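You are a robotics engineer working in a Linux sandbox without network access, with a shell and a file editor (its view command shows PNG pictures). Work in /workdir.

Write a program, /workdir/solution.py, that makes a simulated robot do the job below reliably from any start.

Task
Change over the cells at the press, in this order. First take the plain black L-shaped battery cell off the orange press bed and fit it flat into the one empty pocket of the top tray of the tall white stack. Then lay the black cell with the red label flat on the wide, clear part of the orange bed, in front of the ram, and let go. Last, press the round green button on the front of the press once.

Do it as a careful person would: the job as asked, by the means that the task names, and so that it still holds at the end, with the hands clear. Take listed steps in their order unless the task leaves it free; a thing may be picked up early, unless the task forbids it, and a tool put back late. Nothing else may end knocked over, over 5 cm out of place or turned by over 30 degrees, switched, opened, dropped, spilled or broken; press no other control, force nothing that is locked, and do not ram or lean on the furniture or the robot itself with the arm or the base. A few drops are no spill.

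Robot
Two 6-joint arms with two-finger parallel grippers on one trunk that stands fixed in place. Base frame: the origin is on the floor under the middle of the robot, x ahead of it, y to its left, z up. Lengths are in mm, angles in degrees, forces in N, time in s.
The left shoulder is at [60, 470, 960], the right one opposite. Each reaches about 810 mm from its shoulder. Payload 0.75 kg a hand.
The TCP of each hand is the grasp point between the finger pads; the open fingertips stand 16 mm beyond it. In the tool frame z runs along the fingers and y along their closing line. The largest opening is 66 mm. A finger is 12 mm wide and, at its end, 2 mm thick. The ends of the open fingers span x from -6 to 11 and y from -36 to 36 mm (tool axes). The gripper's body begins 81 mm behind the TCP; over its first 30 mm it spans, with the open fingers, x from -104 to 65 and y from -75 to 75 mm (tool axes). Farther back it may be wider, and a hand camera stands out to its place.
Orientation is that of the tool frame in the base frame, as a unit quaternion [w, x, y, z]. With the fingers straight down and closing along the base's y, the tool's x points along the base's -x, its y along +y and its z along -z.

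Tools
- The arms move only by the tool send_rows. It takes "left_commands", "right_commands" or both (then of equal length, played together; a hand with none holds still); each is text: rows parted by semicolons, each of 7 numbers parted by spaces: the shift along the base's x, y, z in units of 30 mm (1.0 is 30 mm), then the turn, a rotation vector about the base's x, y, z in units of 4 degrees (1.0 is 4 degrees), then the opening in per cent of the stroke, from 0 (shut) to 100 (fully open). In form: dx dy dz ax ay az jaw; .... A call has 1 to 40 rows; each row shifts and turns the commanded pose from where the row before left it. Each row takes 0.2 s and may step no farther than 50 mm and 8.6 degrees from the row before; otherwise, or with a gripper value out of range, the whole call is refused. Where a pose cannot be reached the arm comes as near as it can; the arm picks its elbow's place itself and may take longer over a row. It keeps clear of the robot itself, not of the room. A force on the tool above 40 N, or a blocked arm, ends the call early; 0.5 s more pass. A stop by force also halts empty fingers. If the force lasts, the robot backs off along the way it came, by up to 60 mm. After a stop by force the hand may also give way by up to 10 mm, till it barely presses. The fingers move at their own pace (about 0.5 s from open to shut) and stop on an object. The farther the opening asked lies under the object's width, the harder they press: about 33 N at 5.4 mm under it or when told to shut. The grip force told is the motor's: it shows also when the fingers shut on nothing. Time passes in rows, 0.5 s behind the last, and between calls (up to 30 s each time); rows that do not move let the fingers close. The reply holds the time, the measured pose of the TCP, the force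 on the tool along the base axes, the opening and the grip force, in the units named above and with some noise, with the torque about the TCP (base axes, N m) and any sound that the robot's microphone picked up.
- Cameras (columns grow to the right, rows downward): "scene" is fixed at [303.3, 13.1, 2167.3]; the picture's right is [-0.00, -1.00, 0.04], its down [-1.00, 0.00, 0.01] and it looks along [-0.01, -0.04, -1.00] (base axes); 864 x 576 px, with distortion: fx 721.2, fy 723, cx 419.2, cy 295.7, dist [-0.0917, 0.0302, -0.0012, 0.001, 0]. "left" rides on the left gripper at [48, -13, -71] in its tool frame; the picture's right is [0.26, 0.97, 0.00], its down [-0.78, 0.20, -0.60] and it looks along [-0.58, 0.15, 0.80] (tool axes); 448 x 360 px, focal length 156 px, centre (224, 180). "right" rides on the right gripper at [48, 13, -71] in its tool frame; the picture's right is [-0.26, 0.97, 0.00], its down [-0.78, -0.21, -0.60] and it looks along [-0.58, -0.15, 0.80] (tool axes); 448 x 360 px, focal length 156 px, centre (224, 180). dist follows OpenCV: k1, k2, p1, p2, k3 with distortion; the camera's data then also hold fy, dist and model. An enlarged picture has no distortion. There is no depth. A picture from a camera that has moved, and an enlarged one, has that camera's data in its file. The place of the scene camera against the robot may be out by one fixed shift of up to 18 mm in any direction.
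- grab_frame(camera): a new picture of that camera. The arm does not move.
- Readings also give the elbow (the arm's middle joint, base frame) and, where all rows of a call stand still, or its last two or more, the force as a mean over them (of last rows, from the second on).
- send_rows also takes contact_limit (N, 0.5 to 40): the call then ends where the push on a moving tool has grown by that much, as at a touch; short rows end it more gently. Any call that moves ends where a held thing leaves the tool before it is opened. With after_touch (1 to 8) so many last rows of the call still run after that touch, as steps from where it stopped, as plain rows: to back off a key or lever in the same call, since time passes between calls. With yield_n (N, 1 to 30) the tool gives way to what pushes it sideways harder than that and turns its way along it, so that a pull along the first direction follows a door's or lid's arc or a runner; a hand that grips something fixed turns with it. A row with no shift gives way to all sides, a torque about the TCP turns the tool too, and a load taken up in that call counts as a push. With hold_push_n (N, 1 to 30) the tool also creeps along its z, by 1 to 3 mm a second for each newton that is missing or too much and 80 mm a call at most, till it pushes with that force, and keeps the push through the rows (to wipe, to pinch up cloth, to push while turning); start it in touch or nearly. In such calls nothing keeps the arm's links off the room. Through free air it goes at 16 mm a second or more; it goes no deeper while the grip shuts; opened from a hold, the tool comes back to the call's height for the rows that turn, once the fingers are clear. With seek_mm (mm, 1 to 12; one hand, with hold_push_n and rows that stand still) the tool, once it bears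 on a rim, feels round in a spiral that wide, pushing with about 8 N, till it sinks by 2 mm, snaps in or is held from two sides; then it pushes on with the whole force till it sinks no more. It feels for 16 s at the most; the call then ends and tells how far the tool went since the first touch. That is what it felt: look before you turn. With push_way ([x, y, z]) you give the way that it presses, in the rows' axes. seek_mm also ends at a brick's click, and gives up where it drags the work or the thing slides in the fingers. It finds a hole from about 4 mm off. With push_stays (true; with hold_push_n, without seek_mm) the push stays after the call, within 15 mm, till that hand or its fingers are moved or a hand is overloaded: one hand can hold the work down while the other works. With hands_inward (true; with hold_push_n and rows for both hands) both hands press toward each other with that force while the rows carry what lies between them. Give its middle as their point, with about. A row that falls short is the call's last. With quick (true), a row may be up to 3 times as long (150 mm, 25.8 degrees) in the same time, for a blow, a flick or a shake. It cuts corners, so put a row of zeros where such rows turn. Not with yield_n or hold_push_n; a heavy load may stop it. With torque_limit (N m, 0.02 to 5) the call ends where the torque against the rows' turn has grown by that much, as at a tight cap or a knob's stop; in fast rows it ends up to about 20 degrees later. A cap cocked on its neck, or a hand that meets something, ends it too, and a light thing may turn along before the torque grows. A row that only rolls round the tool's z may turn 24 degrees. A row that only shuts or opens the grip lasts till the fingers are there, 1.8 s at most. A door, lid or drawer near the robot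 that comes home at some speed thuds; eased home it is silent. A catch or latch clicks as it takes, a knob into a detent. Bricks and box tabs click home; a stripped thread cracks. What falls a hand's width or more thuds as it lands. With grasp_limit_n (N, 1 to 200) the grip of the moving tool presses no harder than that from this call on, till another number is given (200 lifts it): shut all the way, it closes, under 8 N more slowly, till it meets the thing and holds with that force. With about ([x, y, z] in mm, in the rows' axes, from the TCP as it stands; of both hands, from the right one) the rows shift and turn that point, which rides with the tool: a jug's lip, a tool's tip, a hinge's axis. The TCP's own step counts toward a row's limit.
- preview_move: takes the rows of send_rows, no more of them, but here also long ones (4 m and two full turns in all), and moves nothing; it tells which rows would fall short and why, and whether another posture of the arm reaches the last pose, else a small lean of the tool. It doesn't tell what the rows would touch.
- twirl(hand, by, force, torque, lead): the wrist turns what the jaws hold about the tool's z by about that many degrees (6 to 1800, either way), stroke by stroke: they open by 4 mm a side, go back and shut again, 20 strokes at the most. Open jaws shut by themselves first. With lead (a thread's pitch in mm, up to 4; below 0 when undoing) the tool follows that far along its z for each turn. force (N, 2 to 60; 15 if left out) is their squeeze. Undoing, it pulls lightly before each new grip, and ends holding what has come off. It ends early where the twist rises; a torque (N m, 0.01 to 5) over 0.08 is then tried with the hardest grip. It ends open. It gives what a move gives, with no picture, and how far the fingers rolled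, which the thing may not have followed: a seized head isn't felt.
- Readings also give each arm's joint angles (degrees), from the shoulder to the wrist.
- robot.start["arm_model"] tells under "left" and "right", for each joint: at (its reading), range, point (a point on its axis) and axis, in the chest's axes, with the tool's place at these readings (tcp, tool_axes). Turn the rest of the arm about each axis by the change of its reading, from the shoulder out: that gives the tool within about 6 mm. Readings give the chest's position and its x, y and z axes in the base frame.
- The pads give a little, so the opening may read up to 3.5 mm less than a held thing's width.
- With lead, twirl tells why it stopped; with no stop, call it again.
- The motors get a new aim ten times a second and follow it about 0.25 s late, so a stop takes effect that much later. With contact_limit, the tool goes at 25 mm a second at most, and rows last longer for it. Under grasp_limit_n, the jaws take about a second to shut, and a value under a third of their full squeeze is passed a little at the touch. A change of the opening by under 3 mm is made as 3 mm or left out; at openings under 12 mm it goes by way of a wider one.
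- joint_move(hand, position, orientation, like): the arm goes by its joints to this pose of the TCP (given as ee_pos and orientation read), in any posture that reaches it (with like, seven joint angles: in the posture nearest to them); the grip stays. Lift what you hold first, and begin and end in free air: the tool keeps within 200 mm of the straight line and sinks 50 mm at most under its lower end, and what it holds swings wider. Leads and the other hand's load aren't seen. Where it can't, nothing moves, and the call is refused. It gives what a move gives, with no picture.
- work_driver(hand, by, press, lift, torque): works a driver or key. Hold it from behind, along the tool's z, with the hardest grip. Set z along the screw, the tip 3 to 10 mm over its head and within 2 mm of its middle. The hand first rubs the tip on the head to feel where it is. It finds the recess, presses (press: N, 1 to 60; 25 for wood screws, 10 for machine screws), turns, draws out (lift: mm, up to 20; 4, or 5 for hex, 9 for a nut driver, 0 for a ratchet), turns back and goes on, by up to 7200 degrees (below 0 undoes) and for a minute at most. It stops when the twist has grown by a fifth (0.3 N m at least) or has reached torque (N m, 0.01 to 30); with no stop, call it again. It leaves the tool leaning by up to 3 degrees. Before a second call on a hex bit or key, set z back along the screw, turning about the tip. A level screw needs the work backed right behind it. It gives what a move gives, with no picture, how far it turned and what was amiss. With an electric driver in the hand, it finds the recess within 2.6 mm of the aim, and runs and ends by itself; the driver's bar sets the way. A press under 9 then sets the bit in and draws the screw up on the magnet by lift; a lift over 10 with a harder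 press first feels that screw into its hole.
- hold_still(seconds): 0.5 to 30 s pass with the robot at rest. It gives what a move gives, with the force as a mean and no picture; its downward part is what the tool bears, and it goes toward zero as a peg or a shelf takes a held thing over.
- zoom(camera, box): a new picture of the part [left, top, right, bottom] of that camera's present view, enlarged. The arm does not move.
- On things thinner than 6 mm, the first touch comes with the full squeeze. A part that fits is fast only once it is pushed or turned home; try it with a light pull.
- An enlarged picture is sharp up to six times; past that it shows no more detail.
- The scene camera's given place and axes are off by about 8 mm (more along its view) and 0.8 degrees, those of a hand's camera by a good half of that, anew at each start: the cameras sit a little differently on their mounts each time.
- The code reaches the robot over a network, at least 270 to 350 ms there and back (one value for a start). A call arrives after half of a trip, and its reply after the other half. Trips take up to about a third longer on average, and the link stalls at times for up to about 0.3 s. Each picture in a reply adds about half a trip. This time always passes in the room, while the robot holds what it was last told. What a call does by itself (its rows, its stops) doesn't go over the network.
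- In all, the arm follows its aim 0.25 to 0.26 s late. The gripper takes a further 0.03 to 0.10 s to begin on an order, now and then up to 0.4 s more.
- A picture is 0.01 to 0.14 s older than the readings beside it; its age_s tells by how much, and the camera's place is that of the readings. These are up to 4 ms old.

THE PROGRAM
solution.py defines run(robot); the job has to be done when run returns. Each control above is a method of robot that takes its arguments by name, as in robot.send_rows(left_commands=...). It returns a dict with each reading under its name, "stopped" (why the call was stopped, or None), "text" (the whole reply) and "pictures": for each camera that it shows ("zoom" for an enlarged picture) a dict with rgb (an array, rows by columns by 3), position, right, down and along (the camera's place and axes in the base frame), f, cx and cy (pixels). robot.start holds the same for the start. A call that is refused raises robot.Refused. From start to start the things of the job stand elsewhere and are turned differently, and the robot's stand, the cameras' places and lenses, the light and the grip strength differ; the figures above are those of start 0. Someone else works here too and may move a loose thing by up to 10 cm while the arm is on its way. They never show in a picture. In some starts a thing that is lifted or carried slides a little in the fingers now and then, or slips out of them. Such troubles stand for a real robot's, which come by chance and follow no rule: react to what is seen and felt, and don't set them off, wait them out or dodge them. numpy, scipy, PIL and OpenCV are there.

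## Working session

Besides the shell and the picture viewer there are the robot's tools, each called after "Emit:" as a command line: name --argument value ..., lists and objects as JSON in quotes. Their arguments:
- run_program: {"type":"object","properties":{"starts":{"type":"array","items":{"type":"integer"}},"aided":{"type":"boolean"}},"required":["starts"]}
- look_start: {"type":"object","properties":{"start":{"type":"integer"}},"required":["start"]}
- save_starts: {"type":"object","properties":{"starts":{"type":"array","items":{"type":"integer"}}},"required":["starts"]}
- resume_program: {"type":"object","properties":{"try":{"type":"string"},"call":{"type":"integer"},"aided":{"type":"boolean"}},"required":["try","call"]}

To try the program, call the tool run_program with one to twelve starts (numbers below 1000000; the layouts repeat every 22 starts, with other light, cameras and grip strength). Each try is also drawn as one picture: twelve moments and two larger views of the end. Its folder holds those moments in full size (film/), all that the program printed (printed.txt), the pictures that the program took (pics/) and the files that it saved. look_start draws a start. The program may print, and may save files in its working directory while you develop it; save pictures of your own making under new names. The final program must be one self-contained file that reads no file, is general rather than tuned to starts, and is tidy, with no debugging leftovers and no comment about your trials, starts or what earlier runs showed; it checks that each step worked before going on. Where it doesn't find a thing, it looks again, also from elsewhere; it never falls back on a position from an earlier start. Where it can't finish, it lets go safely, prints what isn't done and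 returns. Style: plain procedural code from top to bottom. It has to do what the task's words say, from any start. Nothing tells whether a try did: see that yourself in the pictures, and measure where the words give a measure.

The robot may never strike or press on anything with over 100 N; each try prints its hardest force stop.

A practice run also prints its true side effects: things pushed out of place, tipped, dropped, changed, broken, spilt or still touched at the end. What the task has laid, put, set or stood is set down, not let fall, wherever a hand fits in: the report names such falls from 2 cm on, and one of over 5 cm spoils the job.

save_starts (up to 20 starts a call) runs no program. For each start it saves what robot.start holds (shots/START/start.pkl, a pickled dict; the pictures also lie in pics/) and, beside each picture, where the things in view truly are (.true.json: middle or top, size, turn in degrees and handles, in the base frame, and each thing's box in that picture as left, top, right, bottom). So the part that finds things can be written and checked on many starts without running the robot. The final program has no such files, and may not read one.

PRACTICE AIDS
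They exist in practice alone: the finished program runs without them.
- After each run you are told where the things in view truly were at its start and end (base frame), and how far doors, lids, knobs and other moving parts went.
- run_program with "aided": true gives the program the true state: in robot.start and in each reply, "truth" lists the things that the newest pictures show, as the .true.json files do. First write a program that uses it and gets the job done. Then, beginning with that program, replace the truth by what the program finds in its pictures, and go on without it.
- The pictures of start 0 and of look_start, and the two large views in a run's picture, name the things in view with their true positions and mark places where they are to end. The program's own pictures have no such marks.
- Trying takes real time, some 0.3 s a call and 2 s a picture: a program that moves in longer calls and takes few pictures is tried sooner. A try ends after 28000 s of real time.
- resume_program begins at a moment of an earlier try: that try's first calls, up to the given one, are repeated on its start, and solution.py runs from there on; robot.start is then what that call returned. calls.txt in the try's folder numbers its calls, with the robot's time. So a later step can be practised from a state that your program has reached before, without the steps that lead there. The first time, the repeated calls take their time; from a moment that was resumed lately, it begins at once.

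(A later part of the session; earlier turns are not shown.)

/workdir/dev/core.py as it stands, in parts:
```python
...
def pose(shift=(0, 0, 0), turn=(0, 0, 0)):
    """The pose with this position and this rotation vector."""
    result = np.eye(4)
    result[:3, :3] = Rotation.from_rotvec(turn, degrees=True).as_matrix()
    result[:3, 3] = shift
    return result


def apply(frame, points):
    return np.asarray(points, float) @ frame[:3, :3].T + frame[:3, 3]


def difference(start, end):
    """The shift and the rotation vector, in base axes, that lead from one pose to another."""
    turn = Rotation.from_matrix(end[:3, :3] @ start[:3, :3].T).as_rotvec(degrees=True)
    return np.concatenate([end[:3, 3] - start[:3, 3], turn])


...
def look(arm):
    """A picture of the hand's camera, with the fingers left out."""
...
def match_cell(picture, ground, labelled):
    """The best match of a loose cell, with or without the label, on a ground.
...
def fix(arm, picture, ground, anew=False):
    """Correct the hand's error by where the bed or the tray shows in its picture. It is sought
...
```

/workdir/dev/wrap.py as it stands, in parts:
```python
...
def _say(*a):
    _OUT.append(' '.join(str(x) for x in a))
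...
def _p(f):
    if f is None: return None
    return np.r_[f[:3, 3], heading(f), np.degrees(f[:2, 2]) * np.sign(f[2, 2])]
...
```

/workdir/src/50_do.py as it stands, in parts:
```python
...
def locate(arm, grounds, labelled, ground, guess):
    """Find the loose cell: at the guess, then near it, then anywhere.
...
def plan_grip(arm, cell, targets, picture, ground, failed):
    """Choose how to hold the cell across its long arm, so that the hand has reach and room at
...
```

```bash
cd /workdir; cat src/40_find.py src/50_do.py
```

```text
# ---------------------------------------------------------------- finding things

def work_area(ground, yaw=0):
    return pose([*WORK_MIDDLE, LEVEL[ground]], [0, 0, yaw])


def view_pose(arm, point, distance, lean=15):
    """The hand at a distance from a point, pointing at it from the shoulder's side."""
    return within_reach(arm, hand_pose(point, bearing(arm, point), lean) @ pose([0, 0, -distance]))


def survey(arm, find, *details):
    """Seek a thing with the scene camera and, failing that, with the hand's from above."""
    park(arm)
    for across in (None, None, 300, 0, -150):
        if across is None:
            found = find(look_down(arm["robot"]), *details)
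        else:
            move(arm, view_pose(arm, [WORK_MIDDLE[0], across * arm["side"], LEVEL["bed"]], 230))
            found = find(look(arm), *details)
        if found is not None:
            return found
    return None


def find_bed(picture):
    """The press bed as a ground: its name, its pose and what it looks like."""
    shapes = [(BED, 1, -1)]
    found, score = search(picture, "bed", shapes, work_area("bed"), WORK_REACH, 40)
    if score < 0.45:
        return None
    return {"name": "bed", "pose": found, "reach": 170, "slack": 3.0, "shapes": shapes,
            "colour": "any", "edges": outline(BED, -BED_THICK, 0)}


def match_tray(picture, place, reach):
    """The tray with five cells and an empty pocket, as a ground, with the score of the match."""
    trays = []
    for empty, pocket in enumerate(POCKETS):
        filled = np.delete(POCKETS, empty, axis=0)
        shapes = [(CELL + other[:2], -1, 1) for other in filled] + [(CELL + pocket[:2], 2, 0)]
        found, score = search(picture, "tray", shapes, place, reach, 5)
        trays.append({"name": "tray", "pose": found, "reach": 160, "slack": 1.2, "shapes": shapes,
                      "edges": outline(CELL, *CELL_RIMS, filled), "filled": filled, "pocket": pocket,
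                      "score": score})
    return max(trays, key=lambda tray: tray["score"])


def find_tray(picture):
    cell, _ = search(picture, "tray", [(CELL, -1, 1)], work_area("tray"), WORK_REACH, 180)
    tray = match_tray(picture, work_area("tray", heading(cell)), WORK_REACH)
    return tray if tray["score"] > 0.4 else None


def has_label(picture, cell):
    red, green, blue = probe(picture, picture["rgb"].astype(np.float32), cell, LABEL).T
    return np.mean(red > 1.35 * np.maximum(green, blue) + 15) > 0.15


def search_cell(picture, ground, place, reach, turn):
    return search(picture, ground.get("colour", ground["name"]), [(CELL, -1, 1)], place, reach, turn)


def match_cell(picture, ground, labelled):
    """The best match of a loose cell, with or without the label, on a ground.
    A dark strip is no cell: the ground then shows where the short arm should be."""
    picture, bare = dict(picture), ground_map(picture, ground["name"])
    for pocket in ground.get("filled", []):
        hide(picture, apply(ground["pose"], CELL_HULL + pocket), 0)
    for _ in range(4):
        rough, score = search_cell(picture, ground, ground["pose"], ground["reach"], 180)
        if score < 0.35:
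            break
        cell = measure_cell(picture, ground, rough, [6, 6, 6, 4, 4, 4])
        if (cell is not None and has_label(picture, cell) == labelled
                and np.mean(probe(picture, bare, cell, SHORT_ARM) > 0) < 0.2):
            return cell, score
        hide(picture, apply(rough, CELL_HULL), 0)
    return None, 0.0


def find_cell(picture, grounds, labelled):
    """The ground on which the loose cell lies, and its rough pose."""
    matches = [(*match_cell(picture, ground, labelled), ground) for ground in grounds]
    cell, score, ground = max(matches, key=lambda match: match[1])
    return None if cell is None else (ground, cell)


def fix(arm, picture, ground, anew=False):
    """Correct the hand's error by where the bed or the tray shows in its picture. It is sought
    widely if asked for anew, or if it is not where it was expected."""
    if "edges" not in ground:
        return True
    name, edges = ground["name"], ground["edges"]
    image = contrast(picture, name) * (-1 if name == "bed" else 1)
    fits = []
    for doubt in ([4, 4, 4, 2, 2, 2], [8, 8, 5, 3, 3, 3], [15, 15, 8, 3, 3, 3]):
        fits.append(fit(picture, image, edges, ground["pose"], doubt))
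        if fits[-1][1] > 0.7:
            break
    anew = anew or max(share for _, share, _ in fits) < 0.5
    if anew:
        guess, _ = search(picture, name, ground["shapes"], ground["pose"], 70, 10)
        fits += [fit(picture, image, edges, guess @ pose(turn=tilt), [10, 10, 10, 4, 4, 4])
                 for tilt in ([0, 0, 0], [4, 0, 0], [-4, 0, 0], [0, 4, 0], [0, -4, 0])]
    seen, share, count = max(fits, key=lambda result: result[2])
    if share < 0.5 or count < (40 if anew else 25):
        return False
    arm["error"] = difference(read_pose(arm), ground["pose"] @ inv(seen) @ true_pose(arm))
    ground[arm["hand"]] = arm["error"]
    picture["eye"] = true_pose(arm) @ arm["mount"]
    return True


def recall(arm, ground):
    """Take up the hand's error that was last measured over a ground."""
    arm["error"] = ground.get(arm["hand"], arm["error"])


def measure_cell(picture, ground, guess, doubt):
    """The exact pose of a cell that shows against a ground near the guess, or None."""
    edges = outline(CELL, *CELL_RIMS)
    cell, share, count = fit(picture, contrast(picture, ground["name"]), edges, guess, doubt)
    if share > 0.7 and count > 25:
        return cell
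    cell, share, count = fit(picture, unlikeness(picture, guess), edges, guess, doubt)
    return cell if share > 0.7 and count > 25 else None


def calibrate_camera(arm, ground, spot):
    """Find where the camera sits on the hand from its view of the fingers over a bright spot."""
    fits = []
    for distance in (45, 35, 60):
        travel(arm, view_pose(arm, spot, distance) @ pose([distance / 2 + 10, 0, 0]))
        edges = finger_edges(reading(arm, "grip_width"))
        around = [[x, y, z] for x, z in ((22, 16), (-22, -18)) for y in (-55, 55)]
        picture = take(arm["robot"], arm["hand"], apply(inv(arm["mount"]), around))
        picture["eye"] = arm["mount"]
        image = contrast(picture, ground["name"])
        fits += [fit(picture, image, edges, pose([x, y, z]), [5, 5, 5, 0.5, 0.5, 0.5])
                 for x in (-5, 5) for y in (-4, 4) for z in (-5, 5)]
        fingers, share, _ = max(fits, key=lambda result: result[2])
        if share > 0.6:
            break
    if share > 0.4:
        arm["error"] = ground[arm["hand"]] = difference(read_pose(arm), true_pose(arm) @ fingers)
        arm["mount"], arm["calibrated"] = inv(fingers) @ arm["mount"], True


def visit_bed(arm, bed):
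    """Look at the bed from above and measure the hand's place by it."""
    for distance in (130, 170, 100):
        travel(arm, view_pose(arm, apply(bed["pose"], CLEAR_SPOT / 2), distance))
        if fix(arm, look(arm), bed, anew=True):
            return True
    return False


def visit_tray(arm, rough):
    """Look at the tray from above: which pocket is empty, and where the hand is over it."""
    for distance in (200, 240, 160):
        travel(arm, view_pose(arm, rough["pose"][:3, 3], distance, lean=5))
        picture = look(arm)
        tray = match_tray(picture, rough["pose"], 160)
        pitch = [np.ptp(POCKETS[:, 0]), np.ptp(POCKETS[:, 1]) / 2, 1]
        rows = np.round(apply(inv(rough["pose"]), tray["pose"][:3, 3]) / pitch)
        tray["pose"] = rough["pose"] @ pose(rows * pitch)
        if fix(arm, picture, tray, anew=True):
            check = match_tray(picture, tray["pose"], 6)
            if check["score"] > 0.6 and (check["pocket"] == tray["pocket"]).all():
                return tray
    return None


# ---------------------------------------------------------------- moving a cell

def track_cell(picture, ground, guess):
    """The exact pose of a loose cell that still lies at or near the guess, or None."""
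    cell = measure_cell(picture, ground, guess, [4, 4, 3, 2, 2, 2])
    if cell is None:
        rough, _ = search_cell(picture, ground, guess, 22, 10)
        cell = measure_cell(picture, ground, rough, [6, 6, 6, 4, 4, 4])
    return cell


def locate(arm, grounds, labelled, ground, guess):
    """Find the loose cell: at the guess, then near it, then anywhere.
    Returns its ground, its exact pose and the picture that shows it."""
    if guess is not None:
        picture = look(arm)
        cell = track_cell(picture, ground, guess) if fix(arm, picture, ground) else None
        if cell is not None:
            return ground, cell, picture
    for _ in range(3):
        if guess is None:
            ground, guess = survey(arm, find_cell, grounds, labelled) or (None, None)
        if guess is None:
            break
        recall(arm, ground)
        for distance in (110, 150):
            travel(arm, above_obstacles(arm, view_pose(arm, guess[:3, 3], distance)))
            picture = look(arm)
            if fix(arm, picture, ground, anew=True):
                cell, _ = match_cell(picture, ground, labelled)
                if cell is not None:
                    return ground, cell, picture
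        guess = None
    return None, None, None


def fingertips(aside, opening):
    """Where the fingertips come down, in the cell's frame, with the hand this far off the middle."""
    return GRIP_POINT + [[x, aside + side * (opening / 2 + 1), 0] for x in (-5, 0, 5) for side in (-1, 1)]


def obstructed(arm, cell, tips):
    return clearance(arm, apply(raised(cell, 8), tips)) < 2


def plan_grip(arm, cell, targets, picture, ground, failed):
    """Choose how to hold the cell across its long arm, so that the hand has reach and room at
    both ends and the fingertips come down on free ground. Returns the cost, the hand's pose in
    the cell's frame, the opening to come down with, the target and the choice made."""
    free, plans = ground_map(picture, ground["name"]), []
    for flip in (0, 180):
        for lean in (0, 8, -8, 15, -15, 22, 28, -22):
            lift = TIP_HALF_WIDTH * abs(np.sin(np.radians(lean)))
            grip = hand_pose(GRIP_POINT + [0, 0, lift], flip, lean)
            arrival, target = min((strain(arm, posture(arm, raised(place, 10) @ grip)) + rank, rank)
                                  for rank, place in enumerate(targets))
            for aside in (0, -4.5, 4.5, -9, 9):
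                opening = min(STROKE, GRIP_WIDTH + 12 + 2 * abs(aside))
                tips = fingertips(aside, opening)
                blocked = np.mean(probe(picture, free, cell, tips) < -0.5)
                blocked += ground["name"] == "bed" and obstructed(arm, cell, tips)
                start, choice = pose([0, aside, 0]) @ grip, (flip, lean, aside)
                cost = (strain(arm, posture(arm, raised(cell, 10) @ start)) + arrival + 20 * blocked
                        + ((lean - 5) / 15) ** 2 + abs(aside) / 9 + 6 * failed.count(choice))
                plans.append((cost, start, opening, targets[target], choice))
    return min(plans, key=lambda plan: plan[0])


def lack_of_room(arm, cell):
    """How far a cell has to slide across its long arm till both fingertips have room beside it."""
    tips = fingertips(0, GRIP_WIDTH + 12)
    return next((way for way in (0, 10, -10, 20, -20) if not obstructed(arm, cell, tips + [0, way, 0])), 0)


def slide(arm, cell, grip, ground, way):
    """Press the shut fingertips on a cell's face and draw it across its long arm."""
    grip = pose([0, GRIP_POINT[1] - grip[1, 3], 0]) @ grip
    travel(arm, raised(cell @ grip, HOVER))
    picture = look(arm)
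    fix(arm, picture, ground)
    cell = track_cell(picture, ground, cell)
    if cell is not None:
        arm["opening"] = 0
        for across, height in ((0, 12), (0, -3), (way + 6 * np.sign(way), -3)):
            if move(arm, raised(cell @ pose([0, across, 0]) @ grip, height), touch=height < 0):
                break
        move(arm, raised(true_pose(arm), HOVER))
        set_opening(arm, STROKE)


def pick(arm, cell, grip, opening, ground):
    """Bring the fingertips down on the ground beside the cell, grip it and lift it.
    Returns the cell's pose in the hand, or None with the hand empty and clear."""
    stopped = travel(arm, raised(cell @ grip, HOVER))
    settled, stalled, depth = False, False, 0
    for _ in range(9):
        picture = look(arm)
        fix(arm, picture, ground)
        cell = track_cell(picture, ground, cell)
        if stopped or cell is None:
            break
        along, across, above = apply(inv(cell), true_pose(arm)[:3, 3]) - grip[:3, 3]
        lined_up = abs(along) < 7 and abs(across) < 4
        settled = lined_up and above < (4 if stalled else -0.5)
        if settled or (stalled and above + depth > 12):
            break
        depth = min(depth + 2, 7) if lined_up and above < 18 else 0
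        arm["opening"], level = opening, read_pose(arm)[2, 3]
        stopped = move(arm, raised(cell @ grip, -depth or 10), touch=depth > 0)
        stalled = depth > 0 and level - read_pose(arm)[2, 3] < 0.5
    if settled:
        move(arm, true_pose(arm))
        held = inv(true_pose(arm)) @ cell @ pose([0, grip[1, 3] - GRIP_POINT[1], 0])
        set_opening(arm, 0)
        if holding(arm):
            move(arm, raised(true_pose(arm), HOVER))
        if holding(arm):
            return held
    let_go(arm)
    return None


def let_go(arm):
    """Open a little where the hand is, lift it clear and open it fully."""
    if arm["opening"] < GRIP_WIDTH:
        set_opening(arm, GRIP_WIDTH + 4)
    move(arm, raised(true_pose(arm), 12), raised(true_pose(arm), HOVER))
    set_opening(arm, STROKE)


def look_with_cell(arm, ground, held):
    """Measure the hand's pose over the ground; returns the cell's pose in the hand."""
    picture, tool = look(arm), true_pose(arm)
    image, edges = contrast(picture, ground["name"]), outline(CELL, *CELL_RIMS)
    near, far = (fit(picture, image, edges, tool @ held, doubt)
                 for doubt in ([3, 1.5, 0.7, 1, 1.5, 1], [8, 1.5, 2, 1, 6, 1]))
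    cell, share, count = far if far[1] > near[1] + 0.25 else near
    if share > 0.55 and count > 25:
        held = inv(tool) @ cell
    hide(picture, apply(tool @ held, CELL_HULL), 1.5)
    fix(arm, picture, ground)
    return held


def put(arm, held, target, ground):
    """Carry the cell over the target, line it up, set it down and let go.
    Returns False if it left the fingers before that."""
    recall(arm, ground)
    travel(arm, raised(target, HOVER) @ inv(held))
    stalled = False
    for step in range(12):
        if not holding(arm):
            break
        held = look_with_cell(arm, ground, held)
        miss = difference(target, true_pose(arm) @ held)
        off = max(norm(miss[:2]), norm(miss[3:5]) / 2.5, abs(miss[5])) / ground["slack"] / (1 + step / 8)
        if miss[2] < (4.5 if stalled else 2.5) and off < 2:
            break
        down, level = (miss[2] < 18 and off < 1) or step > 9, read_pose(arm)[2, 3]
        move(arm, raised(target, -1.5 if down else 12) @ inv(held), touch=down)
        stalled = down and level - read_pose(arm)[2, 3] < 0.5
    kept = holding(arm)
    let_go(arm)
    return kept


def lies_in_pocket(cell, pocket):
    corners = apply(inv(pocket) @ cell, np.c_[CELL, 0 * CELL[:, 0]])
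    return abs(corners[:, :2] - CELL).max() < 5.5 and corners[:, 2].max() < 2.2


def lies_on_bed(cell, spot):
    corners = apply(inv(spot) @ cell, np.c_[CELL, 0 * CELL[:, 0]])
    return abs(corners[:, :2]).max() < CLEAR_REACH and corners[:, 2].max() < 4


def transfer(arm, labelled, grounds, goal, targets, lies_right):
    """Move a cell to one of the targets on the goal's ground, until it is seen to lie right."""
    ground, cell, failed, slides = None, None, [], 0
    for tries_left in range(12, -1, -1):
        ground, cell, picture = locate(arm, grounds, labelled, ground, cell)
        if cell is None:
            return False
        if ground is goal and lies_right(cell, targets[0]):
            return True
        cost, grip, opening, target, choice = plan_grip(arm, cell, targets, picture, ground, failed)
        if cost > 60 or not tries_left:
            return False
        way = lack_of_room(arm, cell) if ground["name"] == "bed" and slides < 3 else 0
        if way:
            slide(arm, cell, grip, ground, way)
            slides += 1
            continue
        held = pick(arm, cell, grip, opening, ground)
        if held is None:
            failed.append(choice)
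        else:
            ground, cell = (goal, target) if put(arm, held, target, goal) else (None, None)
```

```bash
cd /workdir; cat src/60_button.py src/70_run.py dev/wrap.py dev/build.py dev/x7.py; cat runs/054_start90/calls.txt | head -40
```

```text
# ---------------------------------------------------------------- the button

def look_at(arm, points):
    """An enlarged picture of the hand's camera round points in the room."""
    eye = true_pose(arm) @ arm["mount"]
    picture = take(arm["robot"], arm["hand"], apply(inv(eye), points))
    picture["eye"] = eye
    return picture


def measure_button(arm, guess):
    """The pose of the green disc near a guess, or None."""
    picture = look_at(arm, apply(guess, [[x, y, 0] for x in (-42, 42) for y in (-42, 42)]))
    outward = np.array([[np.cos(angle), np.sin(angle), 0] for angle in np.radians(range(0, 360, 8))])
    rim = BUTTON_RADIUS * outward
    rough, score = search(picture, "button", [(rim[:, :2], 1, -1)], guess, 30, 0)
    rough[:3, :3] = guess[:3, :3]
    edges = rim, rim, np.cross([0, 0, 1], outward), outward
    face, share, _ = fit(picture, -contrast(picture, "button"), edges, rough, [3, 3, 3, 0.3, 0.3, 0.1])
    return face if score > 0.4 and share > 0.6 else None


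def read_counter(arm, face):
    """Which parts of the press's stroke counter are lit, at two pixels a millimetre."""
    low, high = COUNTER
    x, y = np.meshgrid(np.arange(low[0], high[0], 0.5), np.arange(low[1], high[1], 0.5), indexing="ij")
    points = apply(face, np.dstack([x, y, 0 * x + low[2]]))
    picture = look_at(arm, points.reshape(-1, 3))
    red = sample(picture["rgb"], pixels(picture, apply(inv(picture["eye"]), points)))[..., 0]
    return (red > max(120, 0.75 * np.percentile(red, 98))).astype(np.uint8)


def counter_changed(before, after):
    """Whether a digit has changed, however the two views are laid on each other."""
    def unmatched(first, second):
        return int(np.sum(first > cv2.dilate(second, np.ones((3, 3), np.uint8))))

    shifted = [np.roll(after, (x, y), (0, 1)) for x in range(-6, 7) for y in range(-8, 9)]
    least = min(unmatched(before, other) + unmatched(other, before) for other in shifted)
    return min(before.sum(), after.sum()) > 100 and least > 15


def before_button(face, distance):
    """The hand with the leading corner of its fingertips this far before the button's middle."""
    lean = np.radians(abs(BUTTON_LEAN))
    corner = TIP_HALF_WIDTH * np.array([np.cos(lean), 0, -np.sin(lean)])
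    return face @ hand_pose([0, 0, distance] - corner, 0, BUTTON_LEAN)


def face_button(arm, face):
    """Line the open fingers up before the button; returns its pose, or None."""
    for step in range(6):
        move(arm, before_button(face, STANDOFF))
        face = measure_button(arm, face)
        if face is None:
            break
        if norm(difference(true_pose(arm), before_button(face, STANDOFF))[:3]) < 1.5 + step / 2:
            break
    return face


def press_button(arm, bed):
    """Press the green button, and a second time only if the press neither clicked nor counted."""
    expected = bed["pose"] @ pose(BUTTON, [0, -90, 0])
    travel(arm, before_button(expected, 70))
    for distance in (35, 50, 25):
        move(arm, before_button(expected, distance))
        face = measure_button(arm, expected)
        if face is not None:
            break
    done = False
    for depth in (6, 9, 12):
        face = None if face is None else face_button(arm, face)
        if face is None:
            break
        set_opening(arm, 0)
        count, arm["sounds"] = read_counter(arm, face), ""
        move(arm, before_button(face, -depth), touch=True, pace=PRESS_PACE)
        back_off(arm, (STANDOFF + depth) * face[:3, 2])
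        move(arm, before_button(face, STANDOFF))
        done = counter_changed(count, read_counter(arm, face)) or "click" in arm["sounds"]
        set_opening(arm, STROKE)
        if done:
            break
    move(arm, before_button(expected, 70))
    return done


# ---------------------------------------------------------------- the job

def change_over(left, right, obstacles):
    """Do the three steps in their order; returns what is not done, or None."""
    park(left)
    park(right)
    bed = survey(left, find_bed)
    if not bed:
        return "all three steps, as the press bed was not found"
    obstacles += [(bed["pose"], *box) for box in PRESS_BOXES]
    tray = survey(left, find_tray)
    tray = tray and visit_tray(left, tray)
    if not tray:
        return "all three steps, as the empty pocket was not found"
    obstacles.append((tray["pose"], *STACK_BOX))
    bench = {"name": "bench", "pose": work_area("bench"), "reach": WORK_REACH}

    pocket = tray["pose"] @ pose(tray["pocket"])
    calibrate_camera(left, tray, pocket[:3, 3])
    if not transfer(left, False, [bed, tray, bench], tray, [pocket], lies_in_pocket):
        return "all three steps, as the plain cell could not be brought into its pocket"
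    park(left)

    spot = bed["pose"] @ pose(CLEAR_SPOT)
    spots = [yawed(spot, yaw) for yaw in (-90, 0, 180, 90)]
    if not visit_bed(right, bed):
        return "the red-label cell and the button, as the right hand did not find the bed"
    calibrate_camera(right, bed, spot[:3, 3])
    if not transfer(right, True, [bench, bed], bed, spots, lies_on_bed):
        return "the red-label cell and the button, as the cell could not be laid on the bed"

    if not press_button(right, bed):
        return "the green button, as it was not found or the press did not answer to it"
    return None


def run(robot):
    obstacles = []
    left, right = make_arm(robot, "left", obstacles), make_arm(robot, "right", obstacles)
    missing = change_over(left, right, obstacles)
    park(left)
    park(right)
    print(f"Not done: {missing}." if missing else "Done.")
# ---- development wrapper: records all calls and traces the steps
import pickle as _pk, time as _tm, traceback as _tb
np.set_printoptions(precision=1, suppress=True, linewidth=200)
_LOG = []; _OUT = []
def _say(*a):
    _OUT.append(' '.join(str(x) for x in a))
class _Rec:
    def __init__(s, r): s.r = r; s.start = r.start; s.Refused = r.Refused
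    def __getattr__(s, n):
        def f(**k):
            out = getattr(s.r, n)(**k)
            _LOG.append((n, k, out))
            if out.get('stopped'): _say('  STOP', len(_LOG), out['stopped'])
            for l in out.get('text', '').split('\n'):
                if 'sound' in l.lower() or 'heard' in l.lower(): _say('  SOUND', len(_LOG), l[:200])
            return out
        return f
def _p(f):
    if f is None: return None
    return np.r_[f[:3, 3], heading(f), np.degrees(f[:2, 2]) * np.sign(f[2, 2])]
def _hook(name, show):
    old = globals()[name]
    def f(*a, **k):
        out = old(*a, **k)
        try: _say('%3d %s' % (len(_LOG), name + ('@%.0f' % a[0]['reply']['clock'] if name in ('move', 'set_opening') else '')), show(out, *a, **k))
        except Exception as e: _say(name, 'hook failed', repr(e))
        return out
    globals()[name] = f
_FITS = []
_fit = fit
def fit(picture, image, edges, guess, doubt):
    out = _fit(picture, image, edges, guess, doubt)
    _FITS.append((len(_LOG), dict(picture), edges, guess, out)); return out
_lf = lambda: '%.2f/%d' % _FITS[-1][4][1:]
_hook('find_bed', lambda o, p: o and _p(o['pose']))
_hook('match_tray', lambda o, *a: (_p(o['pose']), o['pocket'][:2], round(o['score'], 2)))
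_hook('match_cell', lambda o, p, g, *a: (g['name'], _p(o[0]), round(o[1], 2)))
_hook('fix', lambda o, arm, p, g, anew=False: (g['name'], o, arm['error'], 'edges' in g and '%.2f/%d' % max((f[4][1:] for f in _FITS[-(6 if anew else 1):]), key=lambda r: r[1])))
_hook('measure_cell', lambda o, *a: (_p(o), _lf()))
_hook('calibrate_camera', lambda o, arm, *a: (arm['calibrated'], arm['mount'][:3, 3], _lf()))
_hook('plan_grip', lambda o, *a: (round(o[0], 1), o[2], _p(o[3]), o[4]))
_hook('move', lambda o, arm, *g, touch=False, **k: (arm['hand'][0] + 'T' * bool(touch), _p(g[-1] @ pose(TIP)), 'miss', difference(g[-1], true_pose(arm)), 'w', float(reading(arm, 'grip_width')), 'e%d' % reading(arm, 'joint angles')[3], 'F', reading(arm, 'contact_force').round()))
_hook('set_opening', lambda o, arm, w: (w, float(reading(arm, 'grip_width')), float(reading(arm, 'gripper_force'))))
_hook('lack_of_room', lambda o, *a: o)
_hook('pick', lambda o, *a: o is not None)
_hook('put', lambda o, *a: o)
_hook('lies_in_pocket', lambda o, c, p: (bool(o), _p(inv(p) @ c)))
_hook('lies_on_bed', lambda o, c, p: (bool(o), _p(inv(p) @ c)))
_hook('measure_button', lambda o, arm, g: (o is not None and (inv(g) @ o)[:3, 3], _lf()))
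_hook('counter_changed', lambda o, a, b: (bool(o), int(a.sum()), int(b.sum())))
_hook('press_button', lambda o, *a: o)
_run = run
def run(robot):
    t = _tm.process_time()
    try: _run(_Rec(robot))
    except Exception: _say(_tb.format_exc()); print(_tb.format_exc()[-900:])
    finally:
        _say('cpu', _tm.process_time() - t)
        if type(robot).__name__ != 'Replay':
            _pk.dump((robot.start, _LOG), open('log.pkl', 'wb'))
            open('trace.txt', 'w').write('\n'.join(_OUT).replace('array(', '').replace('np.float64', '').replace('np.True_', 'True').replace(',', '').replace("'", '').replace('(', '').replace(')', '').replace('   ', ' ').replace('  ', ' ') + '\n')
import glob,sys
src=''.join(open(f).read() for f in sorted(glob.glob('/workdir/src/*.py')))
src=src.rstrip('\n')+'\n'
open('/workdir/dev/core.py','w').write(src)
extra=''.join('\n\n'+open(f).read() for f in sys.argv[1:])
open('/workdir/solution.py','w').write(src+extra)
_DROP = [None]; _ARMED = [False]
_old_put, _old_transfer, _old_send = put, transfer, send
def send(arm, steps, pace=FULL_PACE):
    if _ARMED[0] and len(steps) > 6:
        _ARMED[0] = False
        if _HAND == 'left': steps = [c / n for c in steps for n in [int(norm(c[:3]) / 12) + 1] for _ in range(n)]
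        y = true_pose(arm)[1, 3] + np.cumsum([c[1] for c in steps])
        k = int(np.argmax(y > _DROP[0])); _DROP[0] = None
        rows = [" ".join(f"{n:.4f}" for n in [*c[:3] / 30, *c[3:] / 4, 0 if i < k else 70]) for i, c in enumerate(steps)]
        arm["reply"] = arm["robot"].send_rows(**{arm["hand"] + "_commands": ";".join(rows[:40])})
        arm["opening"] = 46.2
        return arm["reply"]["stopped"] or (_old_send(arm, steps[40:]) if steps[40:] else None)
    return _old_send(arm, steps, pace)
def put(arm, held, target, ground):
    _ARMED[0] = _DROP[0] is not None
    return _old_put(arm, held, target, ground)
def transfer(arm, labelled, grounds, goal, targets, lies_right):
    if arm['hand'] != _HAND: return _old_transfer(arm, labelled, grounds, goal, targets, lies_right)
    bed = [g for g in grounds if g['name'] == 'bed'][0]; bench = [g for g in grounds if g['name'] == 'bench'][0]
    bench['slack'] = 3.0
    rng = np.random.default_rng(_SEED)
    for y in _YS:
        _DROP[0] = bed['pose'][1, 3] + y; n = len(_LOG)
        _say('%3d DROPTEST' % n, y)
        ok = _old_transfer(arm, labelled, grounds, goal, targets, lies_right)
        print(y, ok, n, len(_LOG), end='; ')
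        if not ok or y == _YS[-1]: break
        if labelled: back = bench, [bed['pose'] @ pose([-35, -338, -115], [0, 0, -90])]
        else: back = bed, [bed['pose'] @ pose(CLEAR_SPOT, [0, 0, rng.uniform(-110, -70)])]
        if not _old_transfer(arm, labelled, grounds, *back, lambda c, t: True): print('back failed'); break
    return False
1 5.8 s send_rows
2 11.6 s send_rows
3 11.9 s zoom
4 12.5 s zoom
5 18.0 s send_rows
6 18.4 s zoom
7 23.6 s send_rows
8 23.9 s zoom
9 30.6 s send_rows
10 31.0 s zoom
11 40.9 s send_rows
12 41.3 s zoom
13 49.5 s send_rows
14 50.0 s zoom
15 52.6 s send_rows
16 53.1 s zoom
17 55.4 s send_rows
18 55.8 s zoom
19 58.0 s send_rows
20 58.4 s zoom
21 60.7 s send_rows
22 61.0 s zoom
23 63.2 s send_rows
24 63.6 s zoom
25 65.9 s send_rows
26 66.3 s zoom
27 68.5 s send_rows
28 68.9 s zoom
29 71.2 s send_rows
30 71.5 s zoom
31 73.8 s send_rows
32 76.1 s send_rows
33 77.8 s send_rows
34 78.1 s zoom
35 87.5 s send_rows
36 87.9 s zoom
37 90.2 s send_rows
38 90.6 s zoom
39 92.8 s send_rows
40 93.3 s zoom
```

```bash
cd /workdir; cat dev/x14.py | head -60; echo ------; cat runs/062_start90/trace.txt | head -70; cat runs/054_start90/printed.txt; ls runs/054_start90 runs/062_start90
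```

```text
_SHOTS = []
def _shot(arm, f, tag):
    low, high = COUNTER
    x, y = np.meshgrid(np.arange(low[0], high[0], 0.5), np.arange(low[1], high[1] + 10, 0.5), indexing="ij")
    points = apply(f, np.dstack([x, y, 0 * x + low[2]]))
    picture = look_at(arm, points.reshape(-1, 3))
    _SHOTS.append((tag, sample(picture["rgb"], pixels(picture, apply(inv(picture["eye"]), points)))[::-1, ::-1].copy()))
_VARIANTS = [(1.2, 5, 6), (1.2, 5, 2), (3, 5, 3), (1.2, 3.5, 3)]
def transfer(*a): return True
def _poke(arm, shift, pace):
    angles = joints(arm) + arm["lead"]
    frame, rates = forward(arm, angles)
    sweep = rates[:3] + np.radians(np.cross(rates[3:].T, frame[:3, :3] @ TIP)).T
    angles[[0, 3, 4]] += np.linalg.solve(sweep[:, [0, 3, 4]], shift)
    change = difference(frame, forward(arm, angles)[0])
    stopped = send(arm, [change], pace)
    arm["lead"], arm["command"] = angles - joints(arm), displaced(arm["command"], change)
def _gap(arm, f, d): return apply(before_button(f, d), TIP) - apply(true_pose(arm), TIP)
_old_face_button = face_button
def face_button(arm, face):
    face = _old_face_button(arm, face)
    rng = np.random.default_rng(int(face[1, 3] * 1000) % 1000)
    set_opening(arm, 0)
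    for pin, depth, pout in _VARIANTS:
        silent = double = late = 0
        for k in range(20):
            f = face @ pose([*rng.uniform(-3, 3, 2), rng.uniform(-1.5, 1.5)])
            move(arm, before_button(f, 28), before_button(f, STANDOFF))
            arm['sounds'] = ''
            _poke(arm, _gap(arm, f, 7), 3); a = _gap(arm, f, 7)
            _poke(arm, _gap(arm, f, -depth), pin); b = _gap(arm, f, -depth); F = reading(arm, 'contact_force')
            silent += 'click' not in arm['sounds']; double += arm['sounds'].count('click') > 1
            arm['sounds'] = ''
            _poke(arm, (10 + depth) * f[:3, 2], pout)
            _say('POKE', a, b, F, _gap(arm, f, 10))
            late += 'click' in arm['sounds']
        move(arm, before_button(face, STANDOFF))
        _shot(arm, face, '%g/%g/%g -%d d%d +%d' % (pin, depth, pout, silent, double, late))
    _pk.dump(_SHOTS, open('shots.pkl', 'wb'))
    return None
------
 1 move@6 l [ 330. 540. 1060. -0. -0. -0.] miss [-1.6 0.1 2.8 -1.3 0.3 0.1] w 66.0 e101 F [ 5. -0. -4.]
 2 move@12 r [ 330. -540. 1060. -0. -0. -0.] miss [-1.9 -0.6 3.7 0.9 0. -0.2] w 66.0 e102 F [10. -1. 4.]
 3 find_bed [435. 9. 875. -0. 0. 0.]
 4 match_tray [438. 324. 860. -90. 0. 0.] [62. 0.] 0.84
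 5 move@18 l [ 421.7 330.3 1059.2 -21.1 -4.7 1.8] miss [ 1.6 1. 0.3 0.4 0.4 -0.2] w 66.0 e83 F [15. -6. 8.]
 6 match_tray [426. 336. 860. -90. 0. 0.] [62. 0.] 0.68
 6 fix tray True [11. 6.6 2.3 -4.2 -0.3 -0.8] 0.94/317
 6 match_tray [440. 324. 860. -90. 0. 0.] [62. 0.] 0.7
 7 move@24 l [400.3 282.8 895.1 -28.8 -13. 7.2] miss [-3.7 1.4 -3.5 0.6 0.5 -0.3] w 66.0 e117 F [ 2. -2. 7.]
 8 calibrate_camera True [ 45. -12.5 -69.7] 0.86/62
 9 move@31 l [ 330. 540. 1060. -0. -0. -0.] miss [ 3.5 -2.4 2.6 -1. -0.5 -0.1] w 66.0 e104 F [-10. -1. -10.]
 10 measure_cell [420.7 46.2 871.6 -0.2 0.5 0.2] 1.00/100
 10 match_cell bed [420.7 46.2 871.6 -0.2 0.5 0.2] 0.86
 10 measure_cell None 0.58/58
 10 measure_cell None 0.42/37
 10 measure_cell None 0.46/37
 10 measure_cell None 0.52/52
 10 match_cell tray None 0.0
 10 measure_cell [ 397.1 -280.7 757. -90.5 0.3 -0.4] 1.00/100
 10 measure_cell None 0.56/56
 10 measure_cell None 0.57/57
 10 measure_cell None 0.60/60
 10 match_cell bench None 0.0
 11 move@41 l [402.2 67.9 977.8 -49.6 -9.6 11.3] miss [ -1.8 0.7 -11.4 1.7 0.7 0.3] w 66.0 e66 F [ 11. -13. 6.]
 12 fix bed True [ 5.1 6.8 2.5 -3.7 1.3 0.9] 0.94/205
 12 measure_cell [421.1 45.4 872.8 0.3 -0.4 -1.4] 1.00/100
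 12 match_cell bed [421.1 45.4 872.8 0.3 -0.4 -1.4] 0.87
 12 plan_grip 0.7 48.0 [438. 262. 860. -90. 0. 0.] 0 15 0
 12 lack_of_room 0
 13 move@47 l [421.2 32.8 910.3 0.3 -15.2 -1.4] miss [-1.2 1.7 1.9 0.1 -1.1 -0.2] w 66.0 e53 F [ 3. -6. 7.]
 14 fix bed True [ 5.1 8.3 -0.5 -3.8 1.9 0.4] 0.99/140
 14 measure_cell [420.8 46.5 873.3 0.2 -0.8 -0.5] 0.99/99
 15 move@50 l [420.8 34. 886. 0.2 -15.6 -0.5] miss [ 0.6 -0.2 0.5 0.2 0. -0.2] w 48.0 e55 F [ 2. -5. 6.]
 16 fix bed True [ 5.4 8.1 -0.2 -3.7 2. 0.7] 1.00/111
 16 measure_cell [420.8 46.1 873.5 0.3 -0.7 -0.2] 0.99/94
 17 move@53 lT [420.8 33.6 874.3 0.3 -15.5 -0.3] miss [ 0. 0.4 1.9 0. -0.2 0.2] w 47.3 e57 F [ 8. -15. 15.]
 18 fix bed True [ 5.4 7.1 1. -3.8 2.6 1.3] 0.96/101
 18 measure_cell [420.7 45. 874.5 0.6 -0.2 -0.1] 0.99/93
 19 move@56 lT [420.8 32.5 873.2 0.6 -15.1 -0.2] miss [ 0. 0.4 4. -0.2 -0.3 0.2] w 47.1 e58 F [ 6. -14. 15.]
 20 fix bed True [ 5.4 7.5 0.9 -3.9 2.5 1. ] 0.92/97
 20 measure_cell [420.7 45.4 874.4 0.4 -0.3 -0.1] 0.99/92
 21 move@58 l [420.9 33.2 877.2 0.6 -15.4 0.1] miss [0. 0.1 0. 0. 0. 0. ] w 47.5 e58 F [-0. -0. 7.]
 22 set_opening@60 0 34.9 30.0
 23 move@62 l [421.1 33. 912.2 0.8 -15.6 0.4] miss [ 1.3 0. -4. 0.5 0.3 0.5] w 34.9 e53 F [ -1. 3. -10.]
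 23 pick True
 24 move@69 l [425.9 261.9 897.8 -89.8 0.2 15.1] miss [-1.7 0.7 9.1 -0.9 2.2 -0.2] w 34.9 e100 F [ 4. -2. 6.]
 25 fix tray True [10.7 10.3 4.5 -3.8 0.2 0.9] 0.90/128
 26 move@72 l [425.4 261.8 874.7 -89.7 0.1 15.2] miss [-1.7 -0.3 -0.4 0.2 -0.1 -0.5] w 34.9 e104 F [ 4. -2. 7.]
 27 fix tray True [11.9 11. 4. -3.4 0.4 1. ] 0.86/88
 28 move@75 lT [425.5 261.8 861.1 -89.5 -0.1 15.5] miss [ 0.4 0.2 1.1 -0. 0.1 0.2] w 34.9 e106 F [ 4. -3. 8.]
 29 fix tray True [12.4 11.1 4.3 -3.3 0.4 1.1] 0.82/66
 30 set_opening@77 40.0 40.5 1.8
 31 move@80 l [426.7 261.5 897.1 -89. -0.3 15.6] miss [ 1.7 -0.6 2.2 0. -0. -0.1] w 39.9 e103 F [-3. 1. -9.]
 32 set_opening@81 66.0 65.9 0.0
 32 put True
 33 fix tray True [ 8.5 10.7 4.9 -3.9 -0.3 1.3] 0.85/107
 33 measure_cell [437.1 262.4 859.3 -89.6 -0.4 0.8] 0.91/91
 33 lies_in_pocket True [-0.4 -0.9 -0.7 0.4 -0.8 -0.4]
 34 move@90 l [ 330. 540. 1060. -0. -0. -0.] miss [ 2.3 -0.7 -0.4 -1.1 -1.4 0.2] w 65.9 e106 F [ -9. -1. -10.]
 35 move@99 r [ 411.7 1.8 1000.6 53.3 -8.9 -11.9] miss [ 2.9 -0.1 -12.6 -1.4 1.7 0.5] w 66.0 e33 F [-11. -16. -5.]
 36 fix bed True [7.8 1. 4.3 1.7 3. 0.1] 0.94/196
 37 move@103 r [405.6 15.3 910.1 54.5 -8.6 -12.1] miss [-3.7 -1.5 0.6 -0.1 -0.2 0.4] w 66.0 e58 F [5. 6. 6.]
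 38 calibrate_camera True [ 50.7 12.4 -73.9] 0.83/60
 40 move@114 r [ 330. -540. 1060. -0. -0. -0.] miss [ 3.2 2. 10.1 1.8 -0.6 -0.6] w 66.0 e103 F [-10. 2. -8.]
 41 measure_cell [ 397.1 -280.8 757.4 -90.4 0.3 0.5] 1.00/100
 41 match_cell bench [ 397.1 -280.8 757.4 -90.4 0.3 0.5] 0.85
 41 measure_cell None 0.57/57
 41 measure_cell None 0.54/54
 41 measure_cell None 0.39/39
 41 match_cell bed None 0.0
Not done: all three steps, as the plain cell could not be brought into its pocket.
runs/054_start90:
calls.txt
film
film.png
pics
printed.txt
solution.py

runs/062_start90:
calls.txt
film
film.png
log.pkl
pics
printed.txt
solution.py
trace.txt
```

```bash
cd /workdir; cat > dev/x15.py <<'EOF'
_old_transfer, _old_slide = transfer, slide
def slide(arm, cell, grip, ground, way):
    _say('%3d SLIDE' % len(_LOG), way, _p(inv(ground['pose']) @ cell))
    _old_slide(arm, cell, grip, ground, way)
    picture = look(arm); fix(arm, picture, ground)
    after, _ = match_cell(picture, ground, False)
    _say('%3d SLID' % len(_LOG), None if after is None else (_p(inv(ground['pose']) @ after), _p(inv(cell) @ after)))
def transfer(arm, labelled, grounds, goal, targets, lies_right):
    if labelled: return False
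    bed = grounds[0]
    rng = np.random.default_rng(int(bed['pose'][1, 3] * 1000) % 1000)
    near = lambda c, t: norm(difference(c, t)[[0, 1, 5]]) < 5
    for k in range(3):
        target = bed['pose'] @ pose([rng.uniform(-12, 8), 27, 0], [0, 0, rng.uniform(-3, 3)])
        if not _old_transfer(arm, False, grounds, bed, [target], near): print('lay failed'); return False
        for j in range(3):
            ground, cell, picture = locate(arm, grounds, False, bed, target)
            target = cell
            gap = apply(inv(bed['pose']) @ cell, [0, -30.5, 0])[1] + 19
            _say('GAP', gap)
            if gap < 4: break
            cost, grip, opening, _, choice = plan_grip(arm, cell, [cell], picture, ground, [])
            slide(arm, cell, grip, ground, -(gap - 2))
        print('gap %.1f' % gap, end='; ')
    ok = _old_transfer(arm, labelled, grounds, goal, targets, lies_right)
    print('final', ok)
    return False
EOF
python3 dev/build.py dev/wrap.py dev/x15.py
```

```text
(no output)
```

Emit:
run_program --starts '[90,68]' --aided true

```text
start 90: the program ran to its end; ended at 368 s after 168 calls; force stops 0; side effects: none; picture: runs/063_start90/film.png
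truly, at the start (base frame, mm): battery cell middle [411.0, 37.0, 877.0], turned 0.0 degrees; top tray middle right pocket top [429.0, 251.0, 860.0], turned -89.0 degrees; red-flagged battery cell middle [390.0, -290.0, 762.0], turned -90.0 degrees; orange press bed top [425.0, 48.0, 875.0], turned -90.0 degrees; green press button middle [368.0, -60.0, 836.0], slid to -0.0 (shut 0.0, open 3.0); cell tabs middle [442.0, 74.0, 878.0], turned to 18.0 degrees (shut 0.0, open 20.0); cell tabs middle [368.0, 219.0, 863.0], turned to 12.7 degrees (shut 0.0, open 20.0); battery cell middle [330.0, 249.0, 862.0], turned -89.0 degrees; press ram middle [529.0, 0.0, 931.0], slid to 0.0 (shut 0.0, open 10.0); press power switch middle [348.0, -70.0, 789.0], turned to 22.0 degrees (shut -22.0, open 22.0); cell tray middle [426.0, 313.0, 861.0], turned -89.0 degrees; battery cell middle [528.0, 253.0, 862.0], turned -89.0 degrees; cell tabs middle [364.0, 343.0, 863.0], turned to 17.4 degrees (shut 0.0, open 20.0); cell tray middle [426.0, 313.0, 852.0], turned -89.0 degrees; cell tray middle [426.0, 313.0, 842.0], turned -89.0 degrees; cell tray middle [426.0, 313.0, 833.0], turned -89.0 degrees
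truly, at the end (base frame, mm): battery cell middle [429.0, 251.0, 862.0], turned -89.0 degrees; top tray middle right pocket top [431.0, 251.0, 860.0], turned -89.0 degrees; red-flagged battery cell middle [390.0, -290.0, 762.0], turned -90.0 degrees; orange press bed top [425.0, 48.0, 875.0], turned -90.0 degrees; green press button middle [368.0, -60.0, 836.0], slid to -0.0 (shut 0.0, open 3.0); battery cell middle [328.0, 373.0, 862.0], turned -88.0 degrees; battery cell middle [427.0, 375.0, 862.0], turned -88.0 degrees; cell tabs middle [366.0, 343.0, 863.0], turned to 17.4 degrees (shut 0.0, open 20.0); cell tabs middle [464.0, 345.0, 863.0], turned to 17.4 degrees (shut 0.0, open 20.0); cell tray middle [428.0, 313.0, 861.0], turned -89.0 degrees; cell tray middle [428.0, 312.0, 852.0], turned -88.0 degrees; battery cell middle [525.0, 377.0, 862.0], turned -89.0 degrees; cell tray middle [427.0, 313.0, 842.0], turned -88.0 degrees; cell tray middle [426.0, 313.0, 833.0], turned -89.0 degrees; cell tray middle [426.0, 313.0, 823.0], turned -89.0 degrees; cell tray middle [426.0, 313.0, 814.0], turned -89.0 degrees
truly, parts that move: green press button slides from 0 (shut) to 3 (open) mm: -0 at the start, -0 to -0 on the way, -0 at the end; cell tabs turns from 0 (shut) to 20 (open) degrees: 18 at the start, 18 to 18 on the way, 18 at the end; cell tabs turns from 0 (shut) to 20 (open) degrees: 12.7 at the start, 12.7 to 12.7 on the way, 12.7 at the end; press ram slides from 0 (shut) to 10 (open) mm: 0 at the start, 0 to 0 on the way, 0 at the end; press power switch turns from -22 (shut) to 22 (open) degrees: 22 at the start, 22 to 22 on the way, 22 at the end; cell tabs turns from 0 (shut) to 20 (open) degrees: 17.4 at the start, 17.4 to 17.4 on the way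, 17.4 at the end; cell tabs turns from 0 (shut) to 20 (open) degrees: 17.4 at the start, 17.4 to 17.4 on the way, 17.4 at the end; cell tabs turns from 0 (shut) to 20 (open) degrees: 16.5 at the start, 16.5 to 16.5 on the way, 16.5 at the end
gap -2.0; gap -2.0; gap -0.2; final True
Not done: all three steps, as the plain cell could not be brought into its pocket.

start 68: the program ran to its end; ended at 378 s after 176 calls; force stops 0; side effects: none; picture: runs/063_start68/film.png
truly, at the start (base frame, mm): battery cell middle [411.0, 37.0, 877.0], turned 0.0 degrees; top tray middle right pocket top [429.0, 251.0, 860.0], turned -89.0 degrees; red-flagged battery cell middle [390.0, -290.0, 762.0], turned -90.0 degrees; orange press bed top [425.0, 48.0, 875.0], turned -90.0 degrees; green press button middle [368.0, -60.0, 836.0], slid to -0.0 (shut 0.0, open 3.0); cell tabs middle [442.0, 74.0, 878.0], turned to 18.0 degrees (shut 0.0, open 20.0); cell tabs middle [368.0, 219.0, 863.0], turned to 12.7 degrees (shut 0.0, open 20.0); battery cell middle [330.0, 249.0, 862.0], turned -89.0 degrees; counter reset button middle [371.0, -8.0, 836.0], slid to -0.0 (shut 0.0, open 2.0); press ram middle [529.0, 0.0, 931.0], slid to 0.0 (shut 0.0, open 10.0); press power switch middle [348.0, -70.0, 789.0], turned to 22.0 degrees (shut -22.0, open 22.0); battery cell middle [527.0, 253.0, 862.0], turned -89.0 degrees; cell tray middle [426.0, 313.0, 861.0], turned -89.0 degrees; cell tray middle [426.0, 313.0, 852.0], turned -89.0 degrees; cell tabs middle [364.0, 343.0, 863.0], turned to 17.4 degrees (shut 0.0, open 20.0); cell tray middle [426.0, 313.0, 842.0], turned -89.0 degrees
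truly, at the end (base frame, mm): battery cell middle [427.0, 253.0, 862.0], turned -89.0 degrees; top tray middle right pocket top [429.0, 251.0, 860.0], turned -89.0 degrees; red-flagged battery cell middle [390.0, -290.0, 762.0], turned -90.0 degrees; orange press bed top [425.0, 48.0, 875.0], turned -90.0 degrees; green press button middle [368.0, -60.0, 836.0], slid to -0.0 (shut 0.0, open 3.0); battery cell middle [326.0, 373.0, 862.0], turned -89.0 degrees; battery cell middle [425.0, 375.0, 862.0], turned -89.0 degrees; cell tabs middle [364.0, 343.0, 863.0], turned to 17.4 degrees (shut 0.0, open 20.0); cell tabs middle [463.0, 345.0, 863.0], turned to 17.4 degrees (shut 0.0, open 20.0); cell tray middle [426.0, 313.0, 861.0], turned -89.0 degrees; cell tray middle [427.0, 313.0, 852.0], turned -88.0 degrees; battery cell middle [526.0, 377.0, 862.0], turned -89.0 degrees; cell tray middle [426.0, 313.0, 842.0], turned -89.0 degrees; cell tray middle [426.0, 313.0, 833.0], turned -89.0 degrees; cell tray middle [426.0, 313.0, 823.0], turned -89.0 degrees; cell tray middle [426.0, 313.0, 814.0], turned -89.0 degrees
truly, parts that move: green press button slides from 0 (shut) to 3 (open) mm: -0 at the start, -0 to -0 on the way, -0 at the end; cell tabs turns from 0 (shut) to 20 (open) degrees: 18 at the start, 18 to 18 on the way, 18 at the end; cell tabs turns from 0 (shut) to 20 (open) degrees: 12.7 at the start, 12.7 to 12.7 on the way, 12.7 at the end; counter reset button slides from 0 (shut) to 2 (open) mm: -0 at the start, -0 to -0 on the way, -0 at the end; press ram slides from 0 (shut) to 10 (open) mm: 0 at the start, 0 to 0 on the way, 0 at the end; press power switch turns from -22 (shut) to 22 (open) degrees: 22 at the start, 22 to 22 on the way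, 22 at the end; cell tabs turns from 0 (shut) to 20 (open) degrees: 17.4 at the start, 17.4 to 17.4 on the way, 17.4 at the end; cell tabs turns from 0 (shut) to 20 (open) degrees: 17.4 at the start, 17.4 to 17.4 on the way, 17.4 at the end
gap -6.1; gap -2.5; gap -2.2; final True
Not done: all three steps, as the plain cell could not be brought into its pocket.
```

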